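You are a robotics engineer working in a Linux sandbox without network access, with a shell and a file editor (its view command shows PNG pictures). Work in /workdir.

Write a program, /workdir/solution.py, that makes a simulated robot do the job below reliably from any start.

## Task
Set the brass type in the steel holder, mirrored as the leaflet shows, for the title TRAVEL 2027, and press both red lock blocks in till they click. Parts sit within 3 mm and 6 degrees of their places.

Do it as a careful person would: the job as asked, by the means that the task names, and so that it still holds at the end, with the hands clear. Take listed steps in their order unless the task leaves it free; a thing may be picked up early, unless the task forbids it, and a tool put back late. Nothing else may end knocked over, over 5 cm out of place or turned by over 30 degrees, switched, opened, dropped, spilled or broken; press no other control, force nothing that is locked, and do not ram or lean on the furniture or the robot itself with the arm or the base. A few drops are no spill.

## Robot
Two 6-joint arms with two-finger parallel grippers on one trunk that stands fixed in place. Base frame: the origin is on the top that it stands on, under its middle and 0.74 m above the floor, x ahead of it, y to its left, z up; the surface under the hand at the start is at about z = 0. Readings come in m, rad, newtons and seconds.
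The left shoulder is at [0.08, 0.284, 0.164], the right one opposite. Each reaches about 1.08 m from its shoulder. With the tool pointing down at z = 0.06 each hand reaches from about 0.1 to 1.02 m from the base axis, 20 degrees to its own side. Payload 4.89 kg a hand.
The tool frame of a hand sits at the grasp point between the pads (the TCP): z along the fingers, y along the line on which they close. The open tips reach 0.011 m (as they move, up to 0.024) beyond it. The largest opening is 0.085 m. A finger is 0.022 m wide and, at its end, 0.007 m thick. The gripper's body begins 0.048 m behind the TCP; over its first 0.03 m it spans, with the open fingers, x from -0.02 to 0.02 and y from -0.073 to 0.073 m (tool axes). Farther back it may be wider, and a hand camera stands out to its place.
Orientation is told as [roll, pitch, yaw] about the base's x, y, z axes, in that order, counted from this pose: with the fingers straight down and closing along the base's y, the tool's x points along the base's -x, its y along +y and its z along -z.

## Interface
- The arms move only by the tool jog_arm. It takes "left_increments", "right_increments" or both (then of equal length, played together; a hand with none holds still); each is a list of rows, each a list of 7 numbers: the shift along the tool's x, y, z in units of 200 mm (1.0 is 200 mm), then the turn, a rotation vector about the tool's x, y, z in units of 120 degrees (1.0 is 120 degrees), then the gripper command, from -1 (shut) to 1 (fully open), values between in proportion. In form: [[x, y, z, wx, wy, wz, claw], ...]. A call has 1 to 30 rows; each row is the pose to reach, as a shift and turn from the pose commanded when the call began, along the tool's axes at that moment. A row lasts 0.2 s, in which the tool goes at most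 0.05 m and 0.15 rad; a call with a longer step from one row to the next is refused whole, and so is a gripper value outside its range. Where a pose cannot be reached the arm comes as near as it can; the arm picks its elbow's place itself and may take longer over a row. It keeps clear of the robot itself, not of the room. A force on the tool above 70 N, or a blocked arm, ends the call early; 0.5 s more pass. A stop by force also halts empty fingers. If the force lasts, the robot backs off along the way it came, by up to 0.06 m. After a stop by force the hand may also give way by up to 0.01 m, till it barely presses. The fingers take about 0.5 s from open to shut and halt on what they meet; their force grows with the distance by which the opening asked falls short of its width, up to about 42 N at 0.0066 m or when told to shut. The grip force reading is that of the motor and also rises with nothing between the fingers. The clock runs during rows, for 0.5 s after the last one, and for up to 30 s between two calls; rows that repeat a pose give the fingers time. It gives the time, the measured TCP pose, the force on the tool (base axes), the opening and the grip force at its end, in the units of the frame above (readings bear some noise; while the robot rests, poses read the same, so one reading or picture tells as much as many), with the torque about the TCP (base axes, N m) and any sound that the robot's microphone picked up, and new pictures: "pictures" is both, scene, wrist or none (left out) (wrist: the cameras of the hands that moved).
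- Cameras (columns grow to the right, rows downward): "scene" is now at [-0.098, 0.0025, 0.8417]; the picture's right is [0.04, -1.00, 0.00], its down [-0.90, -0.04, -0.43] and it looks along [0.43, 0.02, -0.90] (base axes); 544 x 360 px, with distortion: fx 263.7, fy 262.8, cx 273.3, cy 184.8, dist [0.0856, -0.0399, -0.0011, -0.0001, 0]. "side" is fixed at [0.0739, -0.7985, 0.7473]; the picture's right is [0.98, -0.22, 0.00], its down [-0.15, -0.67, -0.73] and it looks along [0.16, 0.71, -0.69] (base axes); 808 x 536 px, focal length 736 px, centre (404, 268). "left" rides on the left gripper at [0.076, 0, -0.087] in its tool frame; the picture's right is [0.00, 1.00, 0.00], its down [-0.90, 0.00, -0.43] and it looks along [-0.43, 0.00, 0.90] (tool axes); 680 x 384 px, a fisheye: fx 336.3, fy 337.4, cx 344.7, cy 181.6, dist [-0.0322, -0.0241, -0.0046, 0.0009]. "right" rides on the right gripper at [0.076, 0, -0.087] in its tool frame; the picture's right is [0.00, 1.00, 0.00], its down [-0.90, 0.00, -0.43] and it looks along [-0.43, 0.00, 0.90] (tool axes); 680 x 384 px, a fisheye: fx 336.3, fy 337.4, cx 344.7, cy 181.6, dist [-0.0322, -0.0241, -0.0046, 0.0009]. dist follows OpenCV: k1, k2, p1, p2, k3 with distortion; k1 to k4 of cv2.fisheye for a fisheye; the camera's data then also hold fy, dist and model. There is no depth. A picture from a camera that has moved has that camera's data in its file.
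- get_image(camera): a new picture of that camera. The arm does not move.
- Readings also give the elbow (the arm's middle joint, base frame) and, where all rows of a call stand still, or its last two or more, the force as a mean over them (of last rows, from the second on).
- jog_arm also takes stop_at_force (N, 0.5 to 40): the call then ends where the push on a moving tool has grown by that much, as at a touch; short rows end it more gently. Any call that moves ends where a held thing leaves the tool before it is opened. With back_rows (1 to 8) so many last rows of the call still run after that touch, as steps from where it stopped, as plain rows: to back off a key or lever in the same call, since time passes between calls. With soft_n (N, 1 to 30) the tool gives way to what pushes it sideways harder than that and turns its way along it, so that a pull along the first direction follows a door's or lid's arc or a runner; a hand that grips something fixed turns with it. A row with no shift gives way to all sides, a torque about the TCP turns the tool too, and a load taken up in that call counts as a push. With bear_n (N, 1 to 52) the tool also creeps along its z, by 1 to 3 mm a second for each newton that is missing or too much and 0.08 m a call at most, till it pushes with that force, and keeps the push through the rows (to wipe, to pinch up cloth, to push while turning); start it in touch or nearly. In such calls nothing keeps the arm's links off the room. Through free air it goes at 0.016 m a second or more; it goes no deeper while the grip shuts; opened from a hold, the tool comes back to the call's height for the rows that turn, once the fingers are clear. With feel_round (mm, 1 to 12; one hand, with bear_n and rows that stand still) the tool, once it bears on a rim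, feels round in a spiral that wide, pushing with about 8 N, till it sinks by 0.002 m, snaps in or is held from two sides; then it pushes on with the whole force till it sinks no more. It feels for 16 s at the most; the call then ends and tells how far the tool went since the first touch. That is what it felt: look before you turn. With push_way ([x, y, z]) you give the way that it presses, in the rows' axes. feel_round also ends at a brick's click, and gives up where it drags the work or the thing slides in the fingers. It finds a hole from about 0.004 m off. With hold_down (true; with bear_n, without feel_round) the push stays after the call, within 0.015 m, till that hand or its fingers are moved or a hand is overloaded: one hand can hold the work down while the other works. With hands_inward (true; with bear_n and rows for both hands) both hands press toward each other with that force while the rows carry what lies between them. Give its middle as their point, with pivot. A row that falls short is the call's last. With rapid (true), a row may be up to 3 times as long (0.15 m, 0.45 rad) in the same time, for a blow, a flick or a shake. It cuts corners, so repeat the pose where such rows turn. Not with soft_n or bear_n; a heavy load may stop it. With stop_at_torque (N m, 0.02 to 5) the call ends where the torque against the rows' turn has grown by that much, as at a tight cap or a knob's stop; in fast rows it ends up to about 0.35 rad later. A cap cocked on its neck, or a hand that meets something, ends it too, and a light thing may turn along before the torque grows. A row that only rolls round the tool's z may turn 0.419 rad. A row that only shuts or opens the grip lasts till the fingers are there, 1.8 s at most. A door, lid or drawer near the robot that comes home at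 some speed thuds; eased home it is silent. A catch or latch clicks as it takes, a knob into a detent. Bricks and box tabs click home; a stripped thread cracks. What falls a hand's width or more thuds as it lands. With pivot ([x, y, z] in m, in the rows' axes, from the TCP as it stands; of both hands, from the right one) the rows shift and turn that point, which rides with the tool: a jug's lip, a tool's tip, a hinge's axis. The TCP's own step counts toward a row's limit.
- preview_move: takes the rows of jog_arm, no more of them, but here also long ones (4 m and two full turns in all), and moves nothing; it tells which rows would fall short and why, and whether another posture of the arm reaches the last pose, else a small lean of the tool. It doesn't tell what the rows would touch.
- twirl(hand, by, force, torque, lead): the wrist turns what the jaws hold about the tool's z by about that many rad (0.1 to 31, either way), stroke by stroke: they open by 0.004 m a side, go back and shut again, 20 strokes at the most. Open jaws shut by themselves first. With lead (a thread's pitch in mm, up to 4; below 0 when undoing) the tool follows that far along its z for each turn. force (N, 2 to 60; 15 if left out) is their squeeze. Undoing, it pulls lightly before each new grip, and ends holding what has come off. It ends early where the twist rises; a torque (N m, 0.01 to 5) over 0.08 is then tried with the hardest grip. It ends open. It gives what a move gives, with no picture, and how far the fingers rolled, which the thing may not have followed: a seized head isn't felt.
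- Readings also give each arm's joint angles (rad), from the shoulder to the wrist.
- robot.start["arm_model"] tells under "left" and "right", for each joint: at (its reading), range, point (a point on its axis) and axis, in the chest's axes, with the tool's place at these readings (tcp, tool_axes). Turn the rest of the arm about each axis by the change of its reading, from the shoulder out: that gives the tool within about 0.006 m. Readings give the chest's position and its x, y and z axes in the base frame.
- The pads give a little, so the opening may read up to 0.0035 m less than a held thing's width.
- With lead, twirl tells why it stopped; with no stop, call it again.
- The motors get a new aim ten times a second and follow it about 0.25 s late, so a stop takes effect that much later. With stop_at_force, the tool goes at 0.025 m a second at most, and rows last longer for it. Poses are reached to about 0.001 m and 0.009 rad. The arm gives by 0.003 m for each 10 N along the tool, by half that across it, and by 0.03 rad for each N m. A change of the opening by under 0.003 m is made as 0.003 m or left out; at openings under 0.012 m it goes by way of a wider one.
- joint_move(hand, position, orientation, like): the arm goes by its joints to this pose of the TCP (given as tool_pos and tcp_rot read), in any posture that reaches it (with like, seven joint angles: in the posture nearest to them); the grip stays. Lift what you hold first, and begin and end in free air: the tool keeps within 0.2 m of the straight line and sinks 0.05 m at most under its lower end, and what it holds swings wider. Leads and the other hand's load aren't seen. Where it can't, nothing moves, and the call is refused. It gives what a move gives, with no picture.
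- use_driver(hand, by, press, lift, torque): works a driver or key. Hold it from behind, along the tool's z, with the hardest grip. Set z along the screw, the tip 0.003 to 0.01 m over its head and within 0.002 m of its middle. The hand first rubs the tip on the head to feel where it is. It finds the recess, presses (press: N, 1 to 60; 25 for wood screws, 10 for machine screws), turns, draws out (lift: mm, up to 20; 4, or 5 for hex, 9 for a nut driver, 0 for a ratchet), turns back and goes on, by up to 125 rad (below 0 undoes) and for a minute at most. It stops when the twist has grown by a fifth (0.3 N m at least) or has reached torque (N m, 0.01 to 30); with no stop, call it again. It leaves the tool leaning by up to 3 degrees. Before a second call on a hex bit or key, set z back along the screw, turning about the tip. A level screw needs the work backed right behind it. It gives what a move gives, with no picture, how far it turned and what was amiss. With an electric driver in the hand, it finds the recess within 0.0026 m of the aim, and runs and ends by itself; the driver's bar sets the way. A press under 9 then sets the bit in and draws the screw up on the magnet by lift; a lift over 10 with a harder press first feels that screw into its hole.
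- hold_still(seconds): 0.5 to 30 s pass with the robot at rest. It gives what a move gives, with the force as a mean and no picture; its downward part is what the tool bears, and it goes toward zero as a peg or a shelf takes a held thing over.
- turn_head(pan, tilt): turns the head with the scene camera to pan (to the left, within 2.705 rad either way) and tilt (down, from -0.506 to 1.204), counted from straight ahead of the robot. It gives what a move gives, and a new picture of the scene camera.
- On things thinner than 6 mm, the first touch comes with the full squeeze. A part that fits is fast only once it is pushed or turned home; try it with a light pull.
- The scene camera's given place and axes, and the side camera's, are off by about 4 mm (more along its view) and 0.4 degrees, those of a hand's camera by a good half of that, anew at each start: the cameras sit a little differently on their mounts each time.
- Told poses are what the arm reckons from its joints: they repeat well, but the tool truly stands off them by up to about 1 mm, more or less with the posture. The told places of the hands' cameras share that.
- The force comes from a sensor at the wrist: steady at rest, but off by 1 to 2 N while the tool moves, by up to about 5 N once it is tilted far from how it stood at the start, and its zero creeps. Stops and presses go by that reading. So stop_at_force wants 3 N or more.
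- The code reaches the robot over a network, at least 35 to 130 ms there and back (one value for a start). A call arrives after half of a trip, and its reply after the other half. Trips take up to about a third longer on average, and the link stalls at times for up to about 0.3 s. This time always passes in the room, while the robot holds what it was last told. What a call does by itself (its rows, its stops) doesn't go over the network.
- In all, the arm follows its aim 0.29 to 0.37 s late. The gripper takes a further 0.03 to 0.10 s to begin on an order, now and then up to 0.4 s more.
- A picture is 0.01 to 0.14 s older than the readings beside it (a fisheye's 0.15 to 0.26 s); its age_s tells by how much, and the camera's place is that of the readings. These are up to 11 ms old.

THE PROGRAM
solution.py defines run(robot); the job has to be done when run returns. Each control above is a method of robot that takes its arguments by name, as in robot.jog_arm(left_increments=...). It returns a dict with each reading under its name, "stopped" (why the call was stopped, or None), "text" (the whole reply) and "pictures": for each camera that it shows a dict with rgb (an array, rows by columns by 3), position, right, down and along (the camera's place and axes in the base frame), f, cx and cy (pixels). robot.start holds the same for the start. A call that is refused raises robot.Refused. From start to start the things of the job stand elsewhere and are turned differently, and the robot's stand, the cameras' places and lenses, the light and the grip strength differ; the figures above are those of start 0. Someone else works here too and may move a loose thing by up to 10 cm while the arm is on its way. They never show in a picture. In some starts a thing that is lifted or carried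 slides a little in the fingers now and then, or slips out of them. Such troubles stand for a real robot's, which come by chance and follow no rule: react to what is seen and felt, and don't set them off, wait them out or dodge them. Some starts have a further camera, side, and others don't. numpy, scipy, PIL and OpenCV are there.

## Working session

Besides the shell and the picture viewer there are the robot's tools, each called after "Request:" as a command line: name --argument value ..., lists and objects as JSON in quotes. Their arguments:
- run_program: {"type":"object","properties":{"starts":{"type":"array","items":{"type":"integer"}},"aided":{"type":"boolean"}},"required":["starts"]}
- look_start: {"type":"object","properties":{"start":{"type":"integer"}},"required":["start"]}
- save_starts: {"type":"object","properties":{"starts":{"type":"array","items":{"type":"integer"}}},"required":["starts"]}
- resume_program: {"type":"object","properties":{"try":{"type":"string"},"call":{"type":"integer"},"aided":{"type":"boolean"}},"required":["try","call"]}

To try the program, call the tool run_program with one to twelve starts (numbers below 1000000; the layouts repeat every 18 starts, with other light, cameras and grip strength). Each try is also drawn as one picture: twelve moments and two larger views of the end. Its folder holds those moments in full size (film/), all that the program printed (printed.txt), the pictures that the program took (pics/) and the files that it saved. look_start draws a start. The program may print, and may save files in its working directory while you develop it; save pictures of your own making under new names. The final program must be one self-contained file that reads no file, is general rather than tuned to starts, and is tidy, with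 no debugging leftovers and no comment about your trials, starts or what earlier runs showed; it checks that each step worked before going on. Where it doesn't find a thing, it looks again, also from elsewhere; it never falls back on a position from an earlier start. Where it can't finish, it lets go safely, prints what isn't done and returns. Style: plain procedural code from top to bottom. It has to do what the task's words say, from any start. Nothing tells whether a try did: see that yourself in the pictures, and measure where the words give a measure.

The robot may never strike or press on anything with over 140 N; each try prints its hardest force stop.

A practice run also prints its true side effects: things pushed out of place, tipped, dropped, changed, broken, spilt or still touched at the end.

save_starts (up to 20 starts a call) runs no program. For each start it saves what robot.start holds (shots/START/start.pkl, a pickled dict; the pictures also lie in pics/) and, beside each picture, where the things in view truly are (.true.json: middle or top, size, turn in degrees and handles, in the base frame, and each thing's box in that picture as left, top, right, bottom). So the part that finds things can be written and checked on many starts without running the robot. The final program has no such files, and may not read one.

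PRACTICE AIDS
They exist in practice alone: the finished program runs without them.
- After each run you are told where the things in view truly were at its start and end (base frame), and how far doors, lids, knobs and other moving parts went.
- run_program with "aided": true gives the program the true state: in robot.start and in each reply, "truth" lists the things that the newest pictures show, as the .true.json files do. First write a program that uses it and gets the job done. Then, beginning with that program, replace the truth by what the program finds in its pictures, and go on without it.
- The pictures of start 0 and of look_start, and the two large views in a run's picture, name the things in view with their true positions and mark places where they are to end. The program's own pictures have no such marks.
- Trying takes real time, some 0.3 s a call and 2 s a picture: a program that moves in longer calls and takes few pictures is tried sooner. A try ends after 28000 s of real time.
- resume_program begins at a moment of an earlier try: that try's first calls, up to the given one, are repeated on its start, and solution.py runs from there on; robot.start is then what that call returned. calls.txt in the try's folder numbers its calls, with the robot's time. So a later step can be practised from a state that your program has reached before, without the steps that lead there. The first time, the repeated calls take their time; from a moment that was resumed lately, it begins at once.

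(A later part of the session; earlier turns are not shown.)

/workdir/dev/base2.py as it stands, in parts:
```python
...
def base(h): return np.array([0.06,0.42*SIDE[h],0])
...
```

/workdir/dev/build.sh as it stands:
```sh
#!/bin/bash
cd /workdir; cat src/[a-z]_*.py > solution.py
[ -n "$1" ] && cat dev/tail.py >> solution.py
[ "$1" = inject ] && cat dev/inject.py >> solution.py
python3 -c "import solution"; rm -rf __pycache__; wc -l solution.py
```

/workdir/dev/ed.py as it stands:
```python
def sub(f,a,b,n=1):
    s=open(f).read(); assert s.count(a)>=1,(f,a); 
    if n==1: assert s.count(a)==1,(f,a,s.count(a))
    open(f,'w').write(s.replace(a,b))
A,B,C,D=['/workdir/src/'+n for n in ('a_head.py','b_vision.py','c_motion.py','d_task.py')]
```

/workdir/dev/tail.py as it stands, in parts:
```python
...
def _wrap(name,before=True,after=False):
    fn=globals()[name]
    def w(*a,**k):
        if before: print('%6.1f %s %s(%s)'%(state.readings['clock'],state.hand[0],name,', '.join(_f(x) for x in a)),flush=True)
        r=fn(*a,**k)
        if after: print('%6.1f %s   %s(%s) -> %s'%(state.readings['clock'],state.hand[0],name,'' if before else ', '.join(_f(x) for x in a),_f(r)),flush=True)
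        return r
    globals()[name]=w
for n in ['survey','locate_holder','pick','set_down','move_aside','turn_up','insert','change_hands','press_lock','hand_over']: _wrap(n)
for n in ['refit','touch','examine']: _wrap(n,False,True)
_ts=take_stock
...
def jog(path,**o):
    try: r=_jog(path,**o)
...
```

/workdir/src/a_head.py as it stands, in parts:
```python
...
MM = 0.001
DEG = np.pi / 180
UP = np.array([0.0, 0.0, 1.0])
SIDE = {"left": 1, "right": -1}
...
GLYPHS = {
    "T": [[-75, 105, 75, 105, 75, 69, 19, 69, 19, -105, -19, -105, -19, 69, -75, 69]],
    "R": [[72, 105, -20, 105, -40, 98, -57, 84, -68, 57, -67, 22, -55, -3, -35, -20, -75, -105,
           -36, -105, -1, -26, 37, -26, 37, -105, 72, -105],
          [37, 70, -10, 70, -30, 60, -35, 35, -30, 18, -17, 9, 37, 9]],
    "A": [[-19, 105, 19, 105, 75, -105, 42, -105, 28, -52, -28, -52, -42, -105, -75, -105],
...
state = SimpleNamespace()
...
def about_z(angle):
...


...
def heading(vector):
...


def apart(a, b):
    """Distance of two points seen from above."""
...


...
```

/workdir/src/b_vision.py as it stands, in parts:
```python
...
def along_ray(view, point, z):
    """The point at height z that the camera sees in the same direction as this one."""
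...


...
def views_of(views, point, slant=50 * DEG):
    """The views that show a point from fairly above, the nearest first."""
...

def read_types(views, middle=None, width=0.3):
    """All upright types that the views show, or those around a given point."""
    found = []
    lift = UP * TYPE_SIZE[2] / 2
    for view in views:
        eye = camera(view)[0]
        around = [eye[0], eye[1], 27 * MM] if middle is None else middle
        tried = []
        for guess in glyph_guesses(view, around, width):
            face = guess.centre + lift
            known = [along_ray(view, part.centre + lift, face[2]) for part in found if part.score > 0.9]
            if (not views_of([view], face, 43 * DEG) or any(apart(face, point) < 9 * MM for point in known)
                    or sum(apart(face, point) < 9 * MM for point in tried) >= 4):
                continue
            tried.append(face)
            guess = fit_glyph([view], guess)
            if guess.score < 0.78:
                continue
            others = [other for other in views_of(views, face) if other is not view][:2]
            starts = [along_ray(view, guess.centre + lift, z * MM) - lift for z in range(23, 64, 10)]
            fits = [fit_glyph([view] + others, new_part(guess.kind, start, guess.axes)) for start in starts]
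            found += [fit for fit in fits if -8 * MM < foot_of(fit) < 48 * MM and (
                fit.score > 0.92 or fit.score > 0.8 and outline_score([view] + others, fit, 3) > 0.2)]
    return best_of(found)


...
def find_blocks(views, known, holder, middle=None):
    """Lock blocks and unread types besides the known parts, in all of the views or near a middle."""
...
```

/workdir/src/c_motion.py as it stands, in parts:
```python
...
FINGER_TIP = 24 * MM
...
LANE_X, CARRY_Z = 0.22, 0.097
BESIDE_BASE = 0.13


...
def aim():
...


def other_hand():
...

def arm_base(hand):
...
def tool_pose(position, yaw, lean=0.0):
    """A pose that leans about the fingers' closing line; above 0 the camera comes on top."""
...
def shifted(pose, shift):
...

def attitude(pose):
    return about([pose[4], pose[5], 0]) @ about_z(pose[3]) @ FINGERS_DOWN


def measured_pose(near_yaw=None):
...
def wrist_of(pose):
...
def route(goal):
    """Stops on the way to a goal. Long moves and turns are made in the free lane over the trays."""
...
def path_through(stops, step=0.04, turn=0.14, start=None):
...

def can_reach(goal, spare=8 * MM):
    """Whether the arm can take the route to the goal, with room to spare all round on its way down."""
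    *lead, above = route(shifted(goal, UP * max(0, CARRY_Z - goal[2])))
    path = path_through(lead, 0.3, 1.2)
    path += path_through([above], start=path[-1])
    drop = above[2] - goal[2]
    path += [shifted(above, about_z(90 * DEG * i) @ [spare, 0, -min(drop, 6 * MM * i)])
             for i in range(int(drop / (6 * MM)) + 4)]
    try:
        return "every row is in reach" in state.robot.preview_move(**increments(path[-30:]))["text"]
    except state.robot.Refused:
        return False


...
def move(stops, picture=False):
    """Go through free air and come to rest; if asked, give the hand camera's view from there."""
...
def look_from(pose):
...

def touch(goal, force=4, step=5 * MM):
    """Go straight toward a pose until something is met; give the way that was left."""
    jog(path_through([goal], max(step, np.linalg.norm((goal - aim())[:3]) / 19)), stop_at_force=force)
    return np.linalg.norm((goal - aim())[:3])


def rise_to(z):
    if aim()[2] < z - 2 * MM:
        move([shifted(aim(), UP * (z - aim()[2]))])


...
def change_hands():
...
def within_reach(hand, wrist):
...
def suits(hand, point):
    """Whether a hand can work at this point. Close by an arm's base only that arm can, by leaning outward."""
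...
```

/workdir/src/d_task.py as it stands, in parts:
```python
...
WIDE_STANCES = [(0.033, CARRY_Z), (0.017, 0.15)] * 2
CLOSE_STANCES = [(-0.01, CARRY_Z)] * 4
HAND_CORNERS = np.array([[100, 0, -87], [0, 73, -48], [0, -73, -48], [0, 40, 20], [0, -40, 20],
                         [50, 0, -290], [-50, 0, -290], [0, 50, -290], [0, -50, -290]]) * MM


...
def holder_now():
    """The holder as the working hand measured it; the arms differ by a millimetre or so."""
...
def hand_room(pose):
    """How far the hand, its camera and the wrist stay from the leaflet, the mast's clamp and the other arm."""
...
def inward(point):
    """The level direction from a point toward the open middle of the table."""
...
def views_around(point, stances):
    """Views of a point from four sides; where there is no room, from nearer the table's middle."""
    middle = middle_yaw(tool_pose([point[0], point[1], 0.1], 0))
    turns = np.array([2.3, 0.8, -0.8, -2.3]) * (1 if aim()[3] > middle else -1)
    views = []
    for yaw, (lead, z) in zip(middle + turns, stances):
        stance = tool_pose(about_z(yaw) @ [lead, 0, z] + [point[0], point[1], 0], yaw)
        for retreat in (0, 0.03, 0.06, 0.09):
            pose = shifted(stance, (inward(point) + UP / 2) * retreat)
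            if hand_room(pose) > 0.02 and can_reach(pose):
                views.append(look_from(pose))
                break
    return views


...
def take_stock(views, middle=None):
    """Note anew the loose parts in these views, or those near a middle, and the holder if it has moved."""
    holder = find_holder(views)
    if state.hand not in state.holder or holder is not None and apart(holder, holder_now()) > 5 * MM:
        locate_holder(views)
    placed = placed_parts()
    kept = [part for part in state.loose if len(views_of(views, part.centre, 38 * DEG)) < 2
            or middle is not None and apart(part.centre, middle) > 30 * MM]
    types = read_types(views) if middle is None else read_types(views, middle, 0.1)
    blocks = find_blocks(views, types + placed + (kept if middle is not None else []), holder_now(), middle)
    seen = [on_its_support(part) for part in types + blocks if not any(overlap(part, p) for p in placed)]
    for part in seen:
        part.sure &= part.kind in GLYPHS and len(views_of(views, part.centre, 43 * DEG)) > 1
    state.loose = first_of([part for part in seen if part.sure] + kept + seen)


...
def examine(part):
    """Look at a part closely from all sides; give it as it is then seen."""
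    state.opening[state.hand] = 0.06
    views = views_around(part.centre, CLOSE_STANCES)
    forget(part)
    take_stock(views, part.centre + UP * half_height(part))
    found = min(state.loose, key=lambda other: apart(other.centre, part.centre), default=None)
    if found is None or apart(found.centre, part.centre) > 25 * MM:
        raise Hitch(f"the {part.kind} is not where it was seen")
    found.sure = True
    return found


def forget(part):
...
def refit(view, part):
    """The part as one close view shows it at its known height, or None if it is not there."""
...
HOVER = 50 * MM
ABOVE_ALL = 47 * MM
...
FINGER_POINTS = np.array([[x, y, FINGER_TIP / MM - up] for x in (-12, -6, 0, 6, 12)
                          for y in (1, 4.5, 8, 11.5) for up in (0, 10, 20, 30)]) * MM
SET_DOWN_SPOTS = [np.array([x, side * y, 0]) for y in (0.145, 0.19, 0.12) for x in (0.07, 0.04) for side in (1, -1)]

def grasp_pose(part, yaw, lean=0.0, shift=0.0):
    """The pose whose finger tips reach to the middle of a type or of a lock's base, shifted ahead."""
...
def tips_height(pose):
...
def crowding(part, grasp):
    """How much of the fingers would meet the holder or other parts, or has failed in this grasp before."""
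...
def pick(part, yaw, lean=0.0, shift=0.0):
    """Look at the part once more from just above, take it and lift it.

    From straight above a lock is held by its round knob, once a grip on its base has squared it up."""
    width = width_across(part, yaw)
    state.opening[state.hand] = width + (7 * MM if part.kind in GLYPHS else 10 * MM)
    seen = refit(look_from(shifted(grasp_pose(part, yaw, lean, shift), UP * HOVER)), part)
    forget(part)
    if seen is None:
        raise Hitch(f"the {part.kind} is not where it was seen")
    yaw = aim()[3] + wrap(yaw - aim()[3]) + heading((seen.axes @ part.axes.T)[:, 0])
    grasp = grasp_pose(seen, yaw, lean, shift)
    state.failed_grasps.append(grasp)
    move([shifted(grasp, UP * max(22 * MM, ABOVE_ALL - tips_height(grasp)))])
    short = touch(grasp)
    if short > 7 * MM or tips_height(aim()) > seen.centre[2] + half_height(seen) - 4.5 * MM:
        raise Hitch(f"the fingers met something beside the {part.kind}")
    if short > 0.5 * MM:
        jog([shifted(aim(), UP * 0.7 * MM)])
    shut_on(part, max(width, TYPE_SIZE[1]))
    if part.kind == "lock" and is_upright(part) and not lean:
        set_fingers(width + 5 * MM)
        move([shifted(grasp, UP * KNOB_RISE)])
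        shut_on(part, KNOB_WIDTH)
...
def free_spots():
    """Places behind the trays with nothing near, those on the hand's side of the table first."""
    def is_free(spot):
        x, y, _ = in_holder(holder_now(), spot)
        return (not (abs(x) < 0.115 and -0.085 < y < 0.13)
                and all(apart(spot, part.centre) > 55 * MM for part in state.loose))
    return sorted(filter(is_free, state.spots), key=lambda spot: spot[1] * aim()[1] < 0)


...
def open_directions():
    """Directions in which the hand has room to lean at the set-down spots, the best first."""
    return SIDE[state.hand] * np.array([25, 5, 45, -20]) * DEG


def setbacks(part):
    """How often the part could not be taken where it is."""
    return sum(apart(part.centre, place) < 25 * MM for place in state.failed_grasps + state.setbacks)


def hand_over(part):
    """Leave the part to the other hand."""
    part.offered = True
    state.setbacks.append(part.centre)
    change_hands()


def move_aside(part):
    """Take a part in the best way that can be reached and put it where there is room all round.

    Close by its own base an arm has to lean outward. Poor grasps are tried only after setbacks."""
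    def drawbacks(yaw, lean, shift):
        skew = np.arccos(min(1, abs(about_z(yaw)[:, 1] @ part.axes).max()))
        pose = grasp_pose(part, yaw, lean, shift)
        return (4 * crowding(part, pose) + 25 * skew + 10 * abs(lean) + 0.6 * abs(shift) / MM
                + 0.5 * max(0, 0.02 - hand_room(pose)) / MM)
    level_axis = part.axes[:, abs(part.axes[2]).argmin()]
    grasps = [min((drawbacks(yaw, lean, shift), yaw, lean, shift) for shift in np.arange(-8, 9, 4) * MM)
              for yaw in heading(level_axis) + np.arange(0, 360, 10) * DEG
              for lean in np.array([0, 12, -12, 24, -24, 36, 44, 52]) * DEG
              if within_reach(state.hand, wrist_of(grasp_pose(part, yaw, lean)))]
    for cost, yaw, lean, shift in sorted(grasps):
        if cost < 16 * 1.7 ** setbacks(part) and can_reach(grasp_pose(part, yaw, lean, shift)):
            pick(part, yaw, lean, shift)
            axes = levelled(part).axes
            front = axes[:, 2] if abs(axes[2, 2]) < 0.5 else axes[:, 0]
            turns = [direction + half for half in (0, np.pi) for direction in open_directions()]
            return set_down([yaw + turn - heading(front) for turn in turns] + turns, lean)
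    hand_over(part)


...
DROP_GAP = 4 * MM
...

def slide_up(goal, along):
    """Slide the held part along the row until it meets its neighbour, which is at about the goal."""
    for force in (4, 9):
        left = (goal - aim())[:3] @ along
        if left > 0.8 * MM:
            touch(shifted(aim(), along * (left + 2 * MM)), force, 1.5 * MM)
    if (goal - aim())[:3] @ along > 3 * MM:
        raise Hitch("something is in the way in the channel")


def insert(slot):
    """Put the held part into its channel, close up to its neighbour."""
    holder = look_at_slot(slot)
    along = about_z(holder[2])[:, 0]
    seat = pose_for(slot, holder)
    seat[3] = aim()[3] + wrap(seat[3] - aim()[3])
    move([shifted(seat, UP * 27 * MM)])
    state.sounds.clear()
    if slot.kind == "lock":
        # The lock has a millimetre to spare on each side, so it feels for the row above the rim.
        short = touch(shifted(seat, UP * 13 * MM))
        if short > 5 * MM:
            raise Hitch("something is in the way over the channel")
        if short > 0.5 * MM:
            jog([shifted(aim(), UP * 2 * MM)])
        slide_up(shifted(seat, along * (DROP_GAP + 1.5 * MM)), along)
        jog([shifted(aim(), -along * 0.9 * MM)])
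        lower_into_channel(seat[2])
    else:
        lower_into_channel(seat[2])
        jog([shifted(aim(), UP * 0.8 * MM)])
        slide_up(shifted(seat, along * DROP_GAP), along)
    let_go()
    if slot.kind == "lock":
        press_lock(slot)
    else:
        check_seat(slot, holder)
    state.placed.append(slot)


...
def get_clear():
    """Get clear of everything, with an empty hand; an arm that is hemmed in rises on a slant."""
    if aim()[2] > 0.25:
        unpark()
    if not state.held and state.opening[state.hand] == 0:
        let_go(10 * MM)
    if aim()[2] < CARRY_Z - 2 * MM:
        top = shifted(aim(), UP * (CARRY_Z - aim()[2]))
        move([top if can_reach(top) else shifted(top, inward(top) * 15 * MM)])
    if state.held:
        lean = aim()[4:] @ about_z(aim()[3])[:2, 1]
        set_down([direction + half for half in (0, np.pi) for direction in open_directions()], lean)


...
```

```bash
cd /workdir && grep -n -A22 "insert(slot:lock)" runs/020_start8/trace.txt | cut -c1-260 | head -90
```

```text
91: 527.6 l insert(slot:lock)
92- 534.0 l   refit(view, lock[223.4  -2.6  68.3] y175.1 up[-0.  0.  1.] s0.00) -> lock[223.7  -2.1  68.2] y175.7 up[-0.  0.  1.] s0.60
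93-         fit_holder 1 H[166.6  24.7] -184.36 n52 sh0.91 d [-0.2  0.4  4.1] 
94- 536.7 l   touch([225.8  -1.9  72.7]) -> 0.0000
95- 538.5 l   touch([218.4  -1.3  72.7], 4, 0.0015) -> 0.0027
96- 540.9 l   touch([221.9  -1.6  58.2]) -> 0.0027
97- 542.0 l press_lock(slot:lock)
98- 548.0 l   touch([221.6  -2.5  64.2]) -> 0.0058
99- 549.9     jog {'bear_n': 15} [221.3  -2.6  69.8] w 0.0 None []
100- 551.8     jog {'bear_n': 30} [221.3  -3.   69.6] w 0.0 None []
101- 553.7     jog {'bear_n': 42} [221.1  -2.8  68.4] w 0.0 None ['heard: snap']
102- 558.3 l pick(diamond[ 222.  -226.2   19.5] y90.5 up[0. 0. 1.] s0.97, 4.7214, 0, 0.0030)
103- 562.7 l   refit(view, diamond[ 222.  -226.2   19.5] y90.5 up[0. 0. 1.] s0.97) -> diamond[ 221.6 -226.9   19.5] y90.3 up[0. 0. 1.] s0.99
104- 565.9 l   touch([ 221.6 -229.9   45. ]) -> 0.0000
105- 568.5 l insert(slot:diamond)
106- 572.6 l   refit(view, diamond[117.   50.7  70.2] y175.2 up[-0. -0.  1.] s0.00) -> diamond[117.3  50.8  70.2] y175.2 up[-0. -0.  1.] s0.98
107-         fit_holder 1 H[166.9  24.7] -184.30 n26 sh0.65 d [0.1 0.4 5. ] 
108- 576.1 l   touch([119.   50.3  53.9]) -> 0.0013
109- 578.7 l   touch([113.3  50.7  56. ], 4, 0.0015) -> 0.0026
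110-         fit_holder 1 H[167.3  24.9] -184.34 n23 sh0.57 d [0.5 0.6 4.3] 
111- 581.1 l   refit(view, diamond[111.7  50.9  29.5] y175.7 up[0. 0. 1.] s0.00) -> diamond[112.5  51.   29.5] y175.8 up[0. 0. 1.] s0.99
112- 582.5 l pick(2[ 222.1 -122.    23.5] y-90.0 up[0. 0. 1.] s0.94, -1.5712, 0, -0.0030)
113- 586.9 l   refit(view, 2[ 222.1 -122.    23.5] y-90.0 up[0. 0. 1.] s0.94) -> 2[ 222.  -121.2   23.5] y-89.8 up[0. 0. 1.] s0.97
--
183: 908.1 r insert(slot:lock)
184- 912.0 r   refit(view, lock[224.7  41.1  68.5] y174.8 up[ 0. -0.  1.] s0.00) -> lock[224.9  40.4  68.4] y-178.4 up[ 0. -0.  1.] s0.53
185-         fit_holder 1 H[165.6  24.3] -185.03 n20 sh0.50 d [-0.  -0.1  1.1] 
186- 914.7 r   touch([228.   40.9  72.7]) -> 0.0000
187- 916.4 r   touch([220.5  41.6  72.7], 4, 0.0015) -> 0.0040
188- 917.7 r   touch([220.5  41.6  72.7], 9, 0.0015) -> 0.0000
189- 919.9 r   touch([221.4  41.5  58.2]) -> 0.0098
190- 929.3     jog {'bear_n': 8, 'feel_round': 3} [220.6  40.3  66. ] w 0.0164 stopped in row 1 (right hand): it sank and bears again, or is held from two sides; the commanded pose is now the measured one []
191- 938.2     jog {'bear_n': 8, 'feel_round': 3} [218.7  40.3  63.7] w 0.0164 stopped in row 1 (right hand): it sank and bears again, or is held from two sides; the commanded pose is now the measured one []
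192- 939.3 r press_lock(slot:lock)
193- 944.9 r   touch([222.8  41.   64.7]) -> 0.0090
194- 946.8     jog {'bear_n': 15} [222.9  41.1  73.5] w 0.0 None []
195- 948.7     jog {'bear_n': 30} [222.9  41.2  73.3] w 0.0 None []
196- 950.6     jog {'bear_n': 42} [222.7  41.3  73.2] w 0.0 None []
197- 952.5     jog {'bear_n': 52} [222.6  41.3  73.1] w 0.0 None []
198-Hitch with the lock: it did not click.
199- 972.4   stock 4 views [lock[220.1  40.2  37.2] y-95.3 up[0.  0.5 0.9] s0.63?] gone []
200- 998.1   stock 4 views [lock[219.7  41.1  36.9] y78.8 up[ 0.1 -0.4  0.9] s0.56?] gone []
201- 998.1 r   examine(lock[220.1  40.2  37.2] y-95.3 up[0.  0.5 0.9] s0.63?) -> lock[219.7  41.1  36.9] y78.8 up[ 0.1 -0.4  0.9] s0.56
202- 998.1 r turn_up(lock[219.7  41.1  36.9] y78.8 up[ 0.1 -0.4  0.9] s0.56)
203- 998.1 r move_aside(lock[219.7  41.1  36.9] y78.8 up[ 0.1 -0.4  0.9] s0.56)
204- 998.1 r pick(lock[219.7  41.1  36.9] y78.8 up[ 0.1 -0.4  0.9] s0.56, 2.9460, 0.0000, 0.0000)
205-1011.2 r   refit(view, lock[219.7  41.1  36.9] y78.8 up[ 0.1 -0.4  0.9] s0.56) -> lock[219.3  41.5  36.9] y92.0 up[ 0.1 -0.4  0.9] s0.52
--
214:1069.8 r insert(slot:lock)
215-1076.8 r   refit(view, lock[225.8  41.7  68.4] y174.9 up[-0. -0.  1.] s0.00) -> lock[226.7  41.4  68.2] y174.9 up[-0. -0.  1.] s0.69
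216-         fit_holder 1 H[165.7  24.5] -184.79 n20 sh0.50 d [0.1 0.  5.1] 
217-1079.5 r   touch([228.2  41.3  72.3]) -> 0.0000
218-1081.4 r   touch([220.7  41.9  72.3], 4, 0.0015) -> 0.0025
219-1083.8 r   touch([224.1  41.6  57.8]) -> 0.0028
220-1084.9 r press_lock(slot:lock)
221-1091.0 r   touch([223.3  41.8  64. ]) -> 0.0046
222-1092.9     jog {'bear_n': 15} [223.4  41.8  68.4] w 0.0 None []
223-1094.9     jog {'bear_n': 30} [223.7  41.6  67.3] w 0.0 None ['heard: snap']
224-1115.3 r   refit(view, T[106.9   7.6  29.5] y174.9 up[0. 0. 1.] s0.00) -> T[106.7   6.9  29.5] y174.8 up[0. 0. 1.] s0.99
225-1115.3 r   refit(view, R[124.8   6.   29.5] y174.9 up[0. 0. 1.] s0.00) -> R[124.7   5.6  29.5] y174.4 up[0. 0. 1.] s0.99
226-1115.3 r   refit(view, A[142.8   4.4  29.5] y174.9 up[0. 0. 1.] s0.00) -> A[142.9   3.5  29.5] y174.6 up[0. 0. 1.] s0.99
227-1115.3 r   refit(view, V[160.7   2.8  29.5] y174.9 up[0. 0. 1.] s0.00) -> V[161.    1.9  29.5] y174.8 up[0. 0. 1.] s0.99
228-1115.3 r   refit(view, E[178.6   1.2  29.5] y174.9 up[0. 0. 1.] s0.00) -> E[179.1   0.4  29.5] y175.1 up[0. 0. 1.] s0.99
229-1115.3 r   refit(view, L[196.5  -0.4  29.5] y174.9 up[0. 0. 1.] s0.00) -> L[197.1  -0.4  29.5] y175.0 up[0. 0. 1.] s0.99
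230-1115.3 r   refit(view, lock[217.5  -2.3  31. ] y174.9 up[0. 0. 1.] s0.00) -> lock[217.6  -2.2  31.1] y175.9 up[0. 0. 1.] s0.68
231-1115.3 r   refit(view, diamond[110.8  51.4  29.5] y174.9 up[0. 0. 1.] s0.00) -> diamond[110.7  51.   29.5] y174.9 up[0. 0. 1.] s0.99
232-1115.3 r   refit(view, 2[128.7  49.8  29.5] y174.9 up[0. 0. 1.] s0.00) -> 2[128.7  49.4  29.5] y174.6 up[0. 0. 1.] s0.99
233-1115.3 r   refit(view, 0[146.7  48.2  29.5] y174.9 up[0. 0. 1.] s0.00) -> 0[146.9  48.1  29.5] y174.6 up[0. 0. 1.] s0.99
234-1115.3 r   refit(view, 2[164.6  46.6  29.5] y174.9 up[0. 0. 1.] s0.00) -> 2[165.   46.6  29.5] y174.6 up[0. 0. 1.] s0.99
235-1115.3 r   refit(view, 7[182.5  45.   29.5] y174.9 up[0. 0. 1.] s0.00) -> 7[183.1  44.9  29.5] y175.1 up[0. 0. 1.] s0.99
236-1115.3 r   refit(view, diamond[200.4  43.4  29.5] y174.9 up[0. 0. 1.] s0.00) -> diamond[201.2  43.4  29.5] y174.9 up[0. 0. 1.] s1.00
```

```bash
cd /workdir && for s in 7 9 11 12 13 17; do echo == $s; grep -A14 "insert(slot:lock)" runs/020_start$s/trace.txt | grep -E "touch|jog|Hitch" | cut -c1-150 | awk '{$1="";$2="";print}' | tr '\n' ';' | sed 's/touch(\[[^]]*\]//g' | cut -c1-900; echo; done
```

```text
== 7
  ) -> 0.0000;  , 4, 0.0015) -> 0.0038;  , 9, 0.0015) -> 0.0028;  ) -> 0.0067;  {'bear_n': 8, 'feel_round': 3} [204.6 72.7 64.1] w 0.0164 stopped in row 1 (left hand): it sank and bears again, or is held from two;  ) -> 0.0043;  {'bear_n': 15} [206.2 70.9 68.8] w 0.0 None [];  {'bear_n': 30} [206. 71.3 67.6] w 0.0 None ['heard: snap'];  ) -> 0.0000;  ) -> 0.0000;  , 4, 0.0015) -> 0.0028;  ) -> 0.0030;  ) -> 0.0059;  {'bear_n': 15} [163.2 81.4 69. ] w 0.0 None [];  {'bear_n': 30} [162.7 81.2 67.8] w 0.0 None ['heard: snap'];

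== 9
  ) -> 0.0000;  , 4, 0.0015) -> 0.0035;  , 9, 0.0015) -> 0.0000;  ) -> 0.0101;  {'bear_n': 8, 'feel_round': 3} [223.9 69.7 60.8] w 0.0163 None [];  ) -> 0.0055;  {'bear_n': 15} [224. 67.5 68.9] w 0.0 None [];  {'bear_n': 30} [223.5 67.8 67.7] w 0.0 None ['heard: snap'];  ) -> 0.0000;  ) -> 0.0000;  , 4, 0.0015) -> 0.0027;  ) -> 0.0025;  ) -> 0.0060;  {'bear_n': 15} [180.9 66.5 68.7] w 0.0 None [];  {'bear_n': 30} [180.6 66.3 68. ] w 0.0 None ['heard: snap'];

== 11
  ) -> 0.0000;  , 4, 0.0015) -> 0.0032;  , 9, 0.0015) -> 0.0000;  ) -> 0.0118;  {'bear_n': 8, 'feel_round': 3} [189.2 78.9 61.5] w 0.0168 stopped in row 1 (left hand): it sank and bears again, or is held from two;  ) -> 0.0055;  {'bear_n': 15} [189.6 79.4 68.4] w 0.0 None [];  {'bear_n': 30} [189. 80. 67.6] w 0.0 None ['heard: snap'];  ) -> 0.0000;  ) -> 0.0000;  , 4, 0.0015) -> 0.0025;  ) -> 0.0104;  {'bear_n': 8, 'feel_round': 3} [144.4 81.8 60.6] w 0.0168 stopped in row 1 (right hand): it sank and bears again, or is held from two;  ) -> 0.0046;  {'bear_n': 15} [145.5 80.8 68.9] w 0.0 None [];  {'bear_n': 30} [145.5 81. 68. ] w 0.0 None ['heard: snap'];

== 12
  ) -> 0.0000;  , 4, 0.0015) -> 0.0000;  ) -> 0.0039;  ) -> 0.0050;  {'bear_n': 15} [239.3 -34.4 69.1] w 0.0 None [];  {'bear_n': 30} [238.8 -34.2 68. ] w 0.0 None ['heard: snap'];  ) -> 0.0000;  ) -> 0.0000;  , 4, 0.0015) -> 0.0034;  , 9, 0.0015) -> 0.0000;  ) -> 0.0042;  ) -> 0.0053;  {'bear_n': 15} [281.6 -26.1 69. ] w 0.0 None [];  {'bear_n': 30} [281.4 -26.3 67.9] w 0.0 None ['heard: snap'];

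== 13
  ) -> 0.0000;  , 4, 0.0015) -> 0.0028;  , 9, 0.0015) -> 0.0000;  ) -> 0.0041;  ) -> 0.0058;  {'bear_n': 15} [132.4 -63.5 69.6] w 0.0 None [];  {'bear_n': 30} [132. -63.6 68.3] w 0.0 None ['heard: snap'];  ) -> 0.0000;  ) -> 0.0000;  , 4, 0.0015) -> 0.0030;  , 9, 0.0015) -> 0.0028;  ) -> 0.0108;  {'bear_n': 8, 'feel_round': 3} [ 116.2 -104.6 60.8] w 0.0168 stopped in row 1 (right hand): it sank and bears again, or is held from;  ) -> 0.0056;  {'bear_n': 15} [ 117.2 -105.4 69.5] w 0.0 None [];  {'bear_n': 30} [ 116.9 -105.4 68.5] w 0.0 None ['heard: snap'];

== 17
  ) -> 0.0000;  , 4, 0.0015) -> 0.0035;  , 9, 0.0015) -> 0.0000;  ) -> 0.0092;  {'bear_n': 8, 'feel_round': 3} [211.6 17. 60.6] w 0.0163 stopped in row 1 (left hand): it sank and bears again, or is held from two;  ) -> 0.0055;  {'bear_n': 15} [212. 14.2 68.7] w 0.0 None [];  {'bear_n': 30} [211.3 14.3 67.7] w 0.0 None ['heard: snap'];  ) -> 0.0000;  ) -> 0.0000;  , 4, 0.0015) -> 0.0032;  , 9, 0.0015) -> 0.0000;  ) -> 0.0100;  {'bear_n': 8, 'feel_round': 3} [169.1 13.1 59.7] w 0.0167 None [];  ) -> 0.0050;  {'bear_n': 15} [167.8 13.4 69. ] w 0.0 None [];  {'bear_n': 30} [167.7 13.2 68. ] w 0.0 None ['heard: snap'];
```

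```bash
cd /workdir && cp -r src dev/src_v4 && cat > /tmp/e1.py <<'EOF'
import sys; sys.path.insert(0,'/workdir/dev')
from ed import *
# --- ghosts
sub(B,'''def read_types(views, middle=None, width=0.3):
    """All upright types that the views show, or those around a given point."""
    found = []''','''def read_types(views, known, middle=None, width=0.3):
    """The upright types besides the known ones, in all of the views or around a middle."""
    found = []''')
sub(B,'''            known = [along_ray(view, part.centre + lift, face[2]) for part in found if part.score > 0.9]
            if (not views_of([view], face, 43 * DEG) or any(apart(face, point) < 9 * MM for point in known)
                    or sum(apart(face, point) < 9 * MM for point in tried) >= 4):
''','''            claims = [part for part in found if part.score > 0.9] + [part for part in known if part.kind == guess.kind]
            if (not views_of([view], face, 43 * DEG) or sum(apart(face, point) < 9 * MM for point in tried) >= 4
                    or any(apart(face, along_ray(view, part.centre + lift, face[2])) < 9 * MM for part in claims)):
''')
sub(D,'''    types = read_types(views) if middle is None else read_types(views, middle, 0.1)
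    blocks = find_blocks(views, types + placed + (kept if middle is not None else []), holder_now(), middle)
''','''    known = placed + [part for part in kept if part.sure]
    types = read_types(views, known, middle, 0.3 if middle is None else 0.1)
    blocks = find_blocks(views, types + (known if middle is None else placed + kept), holder_now(), middle)
''')
sub(D,'''        part.sure &= part.kind in GLYPHS and len(views_of(views, part.centre, 43 * DEG)) > 1
''','''        part.sure &= (part.kind in GLYPHS and suits(state.hand, part.centre)
                      and len(views_of(views, part.centre, 43 * DEG)) > 1)
''')
# --- leaning views
sub(D,'''CLOSE_STANCES = [(-0.01, CARRY_Z)] * 4
''','''CLOSE_STANCES = [(-0.01, CARRY_Z)] * 4
# Near its own base the tool leans outward, and stands this far outward and sideways of the point.
LEANING_STANCES = [(0.05, -0.055), (0.045, 0), (0.09, 0), (0.05, 0.055)]
''')
sub(D,'''    views = []
    for yaw, (lead, z) in zip(middle + turns, stances):
        stance = tool_pose(about_z(yaw) @ [lead, 0, z] + [point[0], point[1], 0], yaw)
        for retreat in (0, 0.03, 0.06, 0.09):
            pose = shifted(stance, (inward(point) + UP / 2) * retreat)
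            if hand_room(pose) > 0.02 and can_reach(pose):
                views.append(look_from(pose))
                break
    return views
''','''    foot, base, views = np.r_[point[:2], 0], arm_base(state.hand), []
    for yaw, (lead, z), leaning in zip(middle + turns, stances, LEANING_STANCES):
        stance = tool_pose(foot + about_z(yaw) @ [lead, 0, z], yaw)
        poses = [shifted(stance, (inward(point) + UP / 2) * retreat) for retreat in (0, 0.03, 0.06, 0.09)]
        if apart(point, base) < 0.2:
            outward = heading(foot - base)
            poses.insert(0, tool_pose(foot + about_z(outward) @ np.r_[leaning, CARRY_Z], outward, 30 * DEG))
        for pose in poses:
            if hand_room(pose) > 0.02 and can_reach(pose):
                views.append(look_from(pose))
                break
    return views
''')
sub(D,'''    """Look at a part closely from all sides; give it as it is then seen."""
    state.opening[state.hand] = 0.06
    views = views_around(part.centre, CLOSE_STANCES)
    forget(part)
''','''    """Look at a part closely from all sides, and note it as it is then seen."""
    state.opening[state.hand] = 0.06
    views = views_around(part.centre, CLOSE_STANCES)
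    if len(views) < 2:
        return hand_over(part)
    forget(part)
''')
sub(D,'''    found.sure = True
    return found
''','''    found.sure = True
''')
# --- way up beside the base
sub(C,'''def attitude(pose):''','''def raised(pose, rise):
    """The pose this much higher. Beside the arm's own base the way up first leads out past its rim."""
    beside = apart(pose, arm_base(state.hand)) < BESIDE_BASE + FINGER_TIP
    return shifted(pose, UP * rise + beside * about_z(pose[3])[:, 0] * min(rise, BASE_RIM))


def attitude(pose):''')
sub(C,"BESIDE_BASE = 0.13\n","BESIDE_BASE, BASE_RIM = 0.13, 13 * MM\n")
sub(C,'''def can_reach(goal, spare=8 * MM):
    """Whether the arm can take the route to the goal, with room to spare all round on its way down."""
    *lead, above = route(shifted(goal, UP * max(0, CARRY_Z - goal[2])))
    path = path_through(lead, 0.3, 1.2)
    path += path_through([above], start=path[-1])
    drop = above[2] - goal[2]
    path += [shifted(above, about_z(90 * DEG * i) @ [spare, 0, -min(drop, 6 * MM * i)])
             for i in range(int(drop / (6 * MM)) + 4)]
''','''def can_reach(goal, spare=7 * MM):
    """Whether the arm can take the route to the goal, with room to spare all round on its way down."""
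    drop = max(0, CARRY_Z - goal[2])
    *lead, above = route(raised(goal, drop))
    path = path_through(lead, 0.3, 1.2)
    path += path_through([above], start=path[-1])
    goal = np.r_[goal[:3], above[3:]]
    path += [shifted(raised(goal, max(0, drop - 6 * MM * i)), about_z(90 * DEG * i)[:, 0] * spare)
             for i in range(int(drop / (6 * MM)) + 5)]
''')
sub(C,'''def touch(goal, force=4, step=5 * MM):
    """Go straight toward a pose until something is met; give the way that was left."""
    jog(path_through([goal], max(step, np.linalg.norm((goal - aim())[:3]) / 19)), stop_at_force=force)
    return np.linalg.norm((goal - aim())[:3])


def rise_to(z):
    if aim()[2] < z - 2 * MM:
        move([shifted(aim(), UP * (z - aim()[2]))])
''','''def touch(goal, force=4, step=5 * MM, via=()):
    """Go toward a pose until something is met; give the way that was left."""
    jog(path_through([*via, goal], max(step, np.linalg.norm((goal - aim())[:3]) / 16)), stop_at_force=force)
    if np.linalg.norm((measured_pose() - aim())[:3]) > 3.5 * MM:
        state.aim[state.hand] = measured_pose()
    return np.linalg.norm((goal - aim())[:3])


def rise_to(z):
    rise = z - aim()[2]
    if rise > 2 * MM:
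        move([raised(aim(), min(rise, BASE_RIM)), raised(aim(), rise)])
''')
sub(D,'''    seen = refit(look_from(shifted(grasp_pose(part, yaw, lean, shift), UP * HOVER)), part)
    forget(part)
''','''    grasp = grasp_pose(part, yaw, lean, shift)
    state.failed_grasps.append(grasp)
    seen = refit(look_from(raised(grasp, HOVER)), part)
    forget(part)
''')
sub(D,'''    state.failed_grasps.append(grasp)
    move([shifted(grasp, UP * max(22 * MM, ABOVE_ALL - tips_height(grasp)))])
    short = touch(grasp)
''','''    move([raised(grasp, max(22 * MM, ABOVE_ALL - tips_height(grasp)))])
    short = touch(grasp, via=[raised(grasp, BASE_RIM)])
''')
sub(D,"for up in (0, 10, 20, 30)]) * MM","for up in range(0, 51, 10)]) * MM")
# --- spots
sub(D,"SET_DOWN_SPOTS = [np.array([x, side * y, 0]) for y in (0.145, 0.19, 0.12) for x in (0.07, 0.04) for side in (1, -1)]",
"SET_DOWN_SPOTS = [np.array([x, side * y, 0]) for x, y in ((0.07, 0.145), (0.07, 0.19), (0.07, 0.12), (0.04, 0.19))\n                  for side in (1, -1)]")
sub(D,'''    """Places behind the trays with nothing near, those on the hand's side of the table first."""''',
'''    """Places behind the trays with nothing near; the arm has most room at those across from its base."""''')
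sub(D,"key=lambda spot: spot[1] * aim()[1] < 0)","key=lambda spot: SIDE[state.hand] * spot[1] > 0)")
sub(D,"np.array([25, 5, 45, -20]) * DEG","np.array([5, 25, -15, 45]) * DEG")
sub(D,'''    """Leave the part to the other hand."""
    part.offered = True
    state.setbacks.append(part.centre)
    change_hands()
''','''    """Note a setback with the part, and leave it to the other hand if that may do better."""
    state.setbacks.append(part.centre)
    if suits(other_hand(), part.centre) or setbacks(part) > 3:
        part.offered = True
        change_hands()
''')
sub(D,'''        return (4 * crowding(part, pose) + 25 * skew + 10 * abs(lean) + 0.6 * abs(shift) / MM
''','''        return (4 * crowding(part, pose) + 25 * skew + 10 * abs(lean) + (0.6 + 3 * skew) * abs(shift) / MM
''')
sub(D,'''    grasps = [min((drawbacks(yaw, lean, shift), yaw, lean, shift) for shift in np.arange(-8, 9, 4) * MM)
              for yaw in heading(level_axis) + np.arange(0, 360, 10) * DEG
              for lean in np.array([0, 12, -12, 24, -24, 36, 44, 52]) * DEG
              if within_reach(state.hand, wrist_of(grasp_pose(part, yaw, lean)))]
    for cost, yaw, lean, shift in sorted(grasps):
        if cost < 16 * 1.7 ** setbacks(part) and can_reach(grasp_pose(part, yaw, lean, shift)):
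''','''    grasps = [(drawbacks(yaw, lean, shift), yaw, lean, shift)
              for yaw in heading(level_axis) + np.arange(0, 360, 10) * DEG
              for lean in np.array([0, 12, -12, 24, -24, 36, 44, 52]) * DEG
              for shift in np.array([0, 4, -4, 8, -8]) * MM
              if within_reach(state.hand, wrist_of(grasp_pose(part, yaw, lean, shift)))]
    limit, spare = 18 * 1.6 ** setbacks(part), max(7 - 2 * setbacks(part), 3) * MM
    for cost, yaw, lean, shift in sorted(grasps):
        if cost < limit and can_reach(grasp_pose(part, yaw, lean, shift), spare):
''')
# --- lock slide
sub(D,'''def slide_up(goal, along):
    """Slide the held part along the row until it meets its neighbour, which is at about the goal."""
    for force in (4, 9):''','''def slide_up(goal, along, forces):
    """Slide the held part along the row until it meets its neighbour, which is at about the goal."""
    for force in forces:''')
sub(D,"slide_up(shifted(seat, along * (DROP_GAP + 1.5 * MM)), along)","slide_up(shifted(seat, along * (DROP_GAP + MM)), along, [4])")
sub(D,"slide_up(shifted(seat, along * DROP_GAP), along)","slide_up(shifted(seat, along * DROP_GAP), along, [4, 9])")
sub(D,'''    if aim()[2] < CARRY_Z - 2 * MM:
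        top = shifted(aim(), UP * (CARRY_Z - aim()[2]))
        move([top if can_reach(top) else shifted(top, inward(top) * 15 * MM)])
''','''    top = raised(aim(), CARRY_Z - aim()[2])
    if aim()[2] < CARRY_Z - 2 * MM and not can_reach(top, 0):
        move([shifted(top, inward(top) * 15 * MM)])
    rise_to(CARRY_Z)
''')
EOF
python3 /tmp/e1.py && python3 - <<'EOF'
import re
s=open('/workdir/dev/tail.py').read()
s=s.replace("for n in ['refit','touch','examine']: _wrap(n,False,True)","for n in ['refit','touch']: _wrap(n,False,True)\n_wrap('examine')")
open('/workdir/dev/tail.py','w').write(s)
EOF
dev/build.sh dev
```

```text
1513 solution.py
```

```bash
cd /workdir && python3 - <<'EOF'
import sys; sys.path.insert(0,'/workdir/dev')
from ed import *
sub(D,"return sum(apart(part.centre, place) < 25 * MM for place in","return sum(apart(part.centre, place) < 30 * MM for place in")
EOF
dev/build.sh dev
```

```text
1513 solution.py
```

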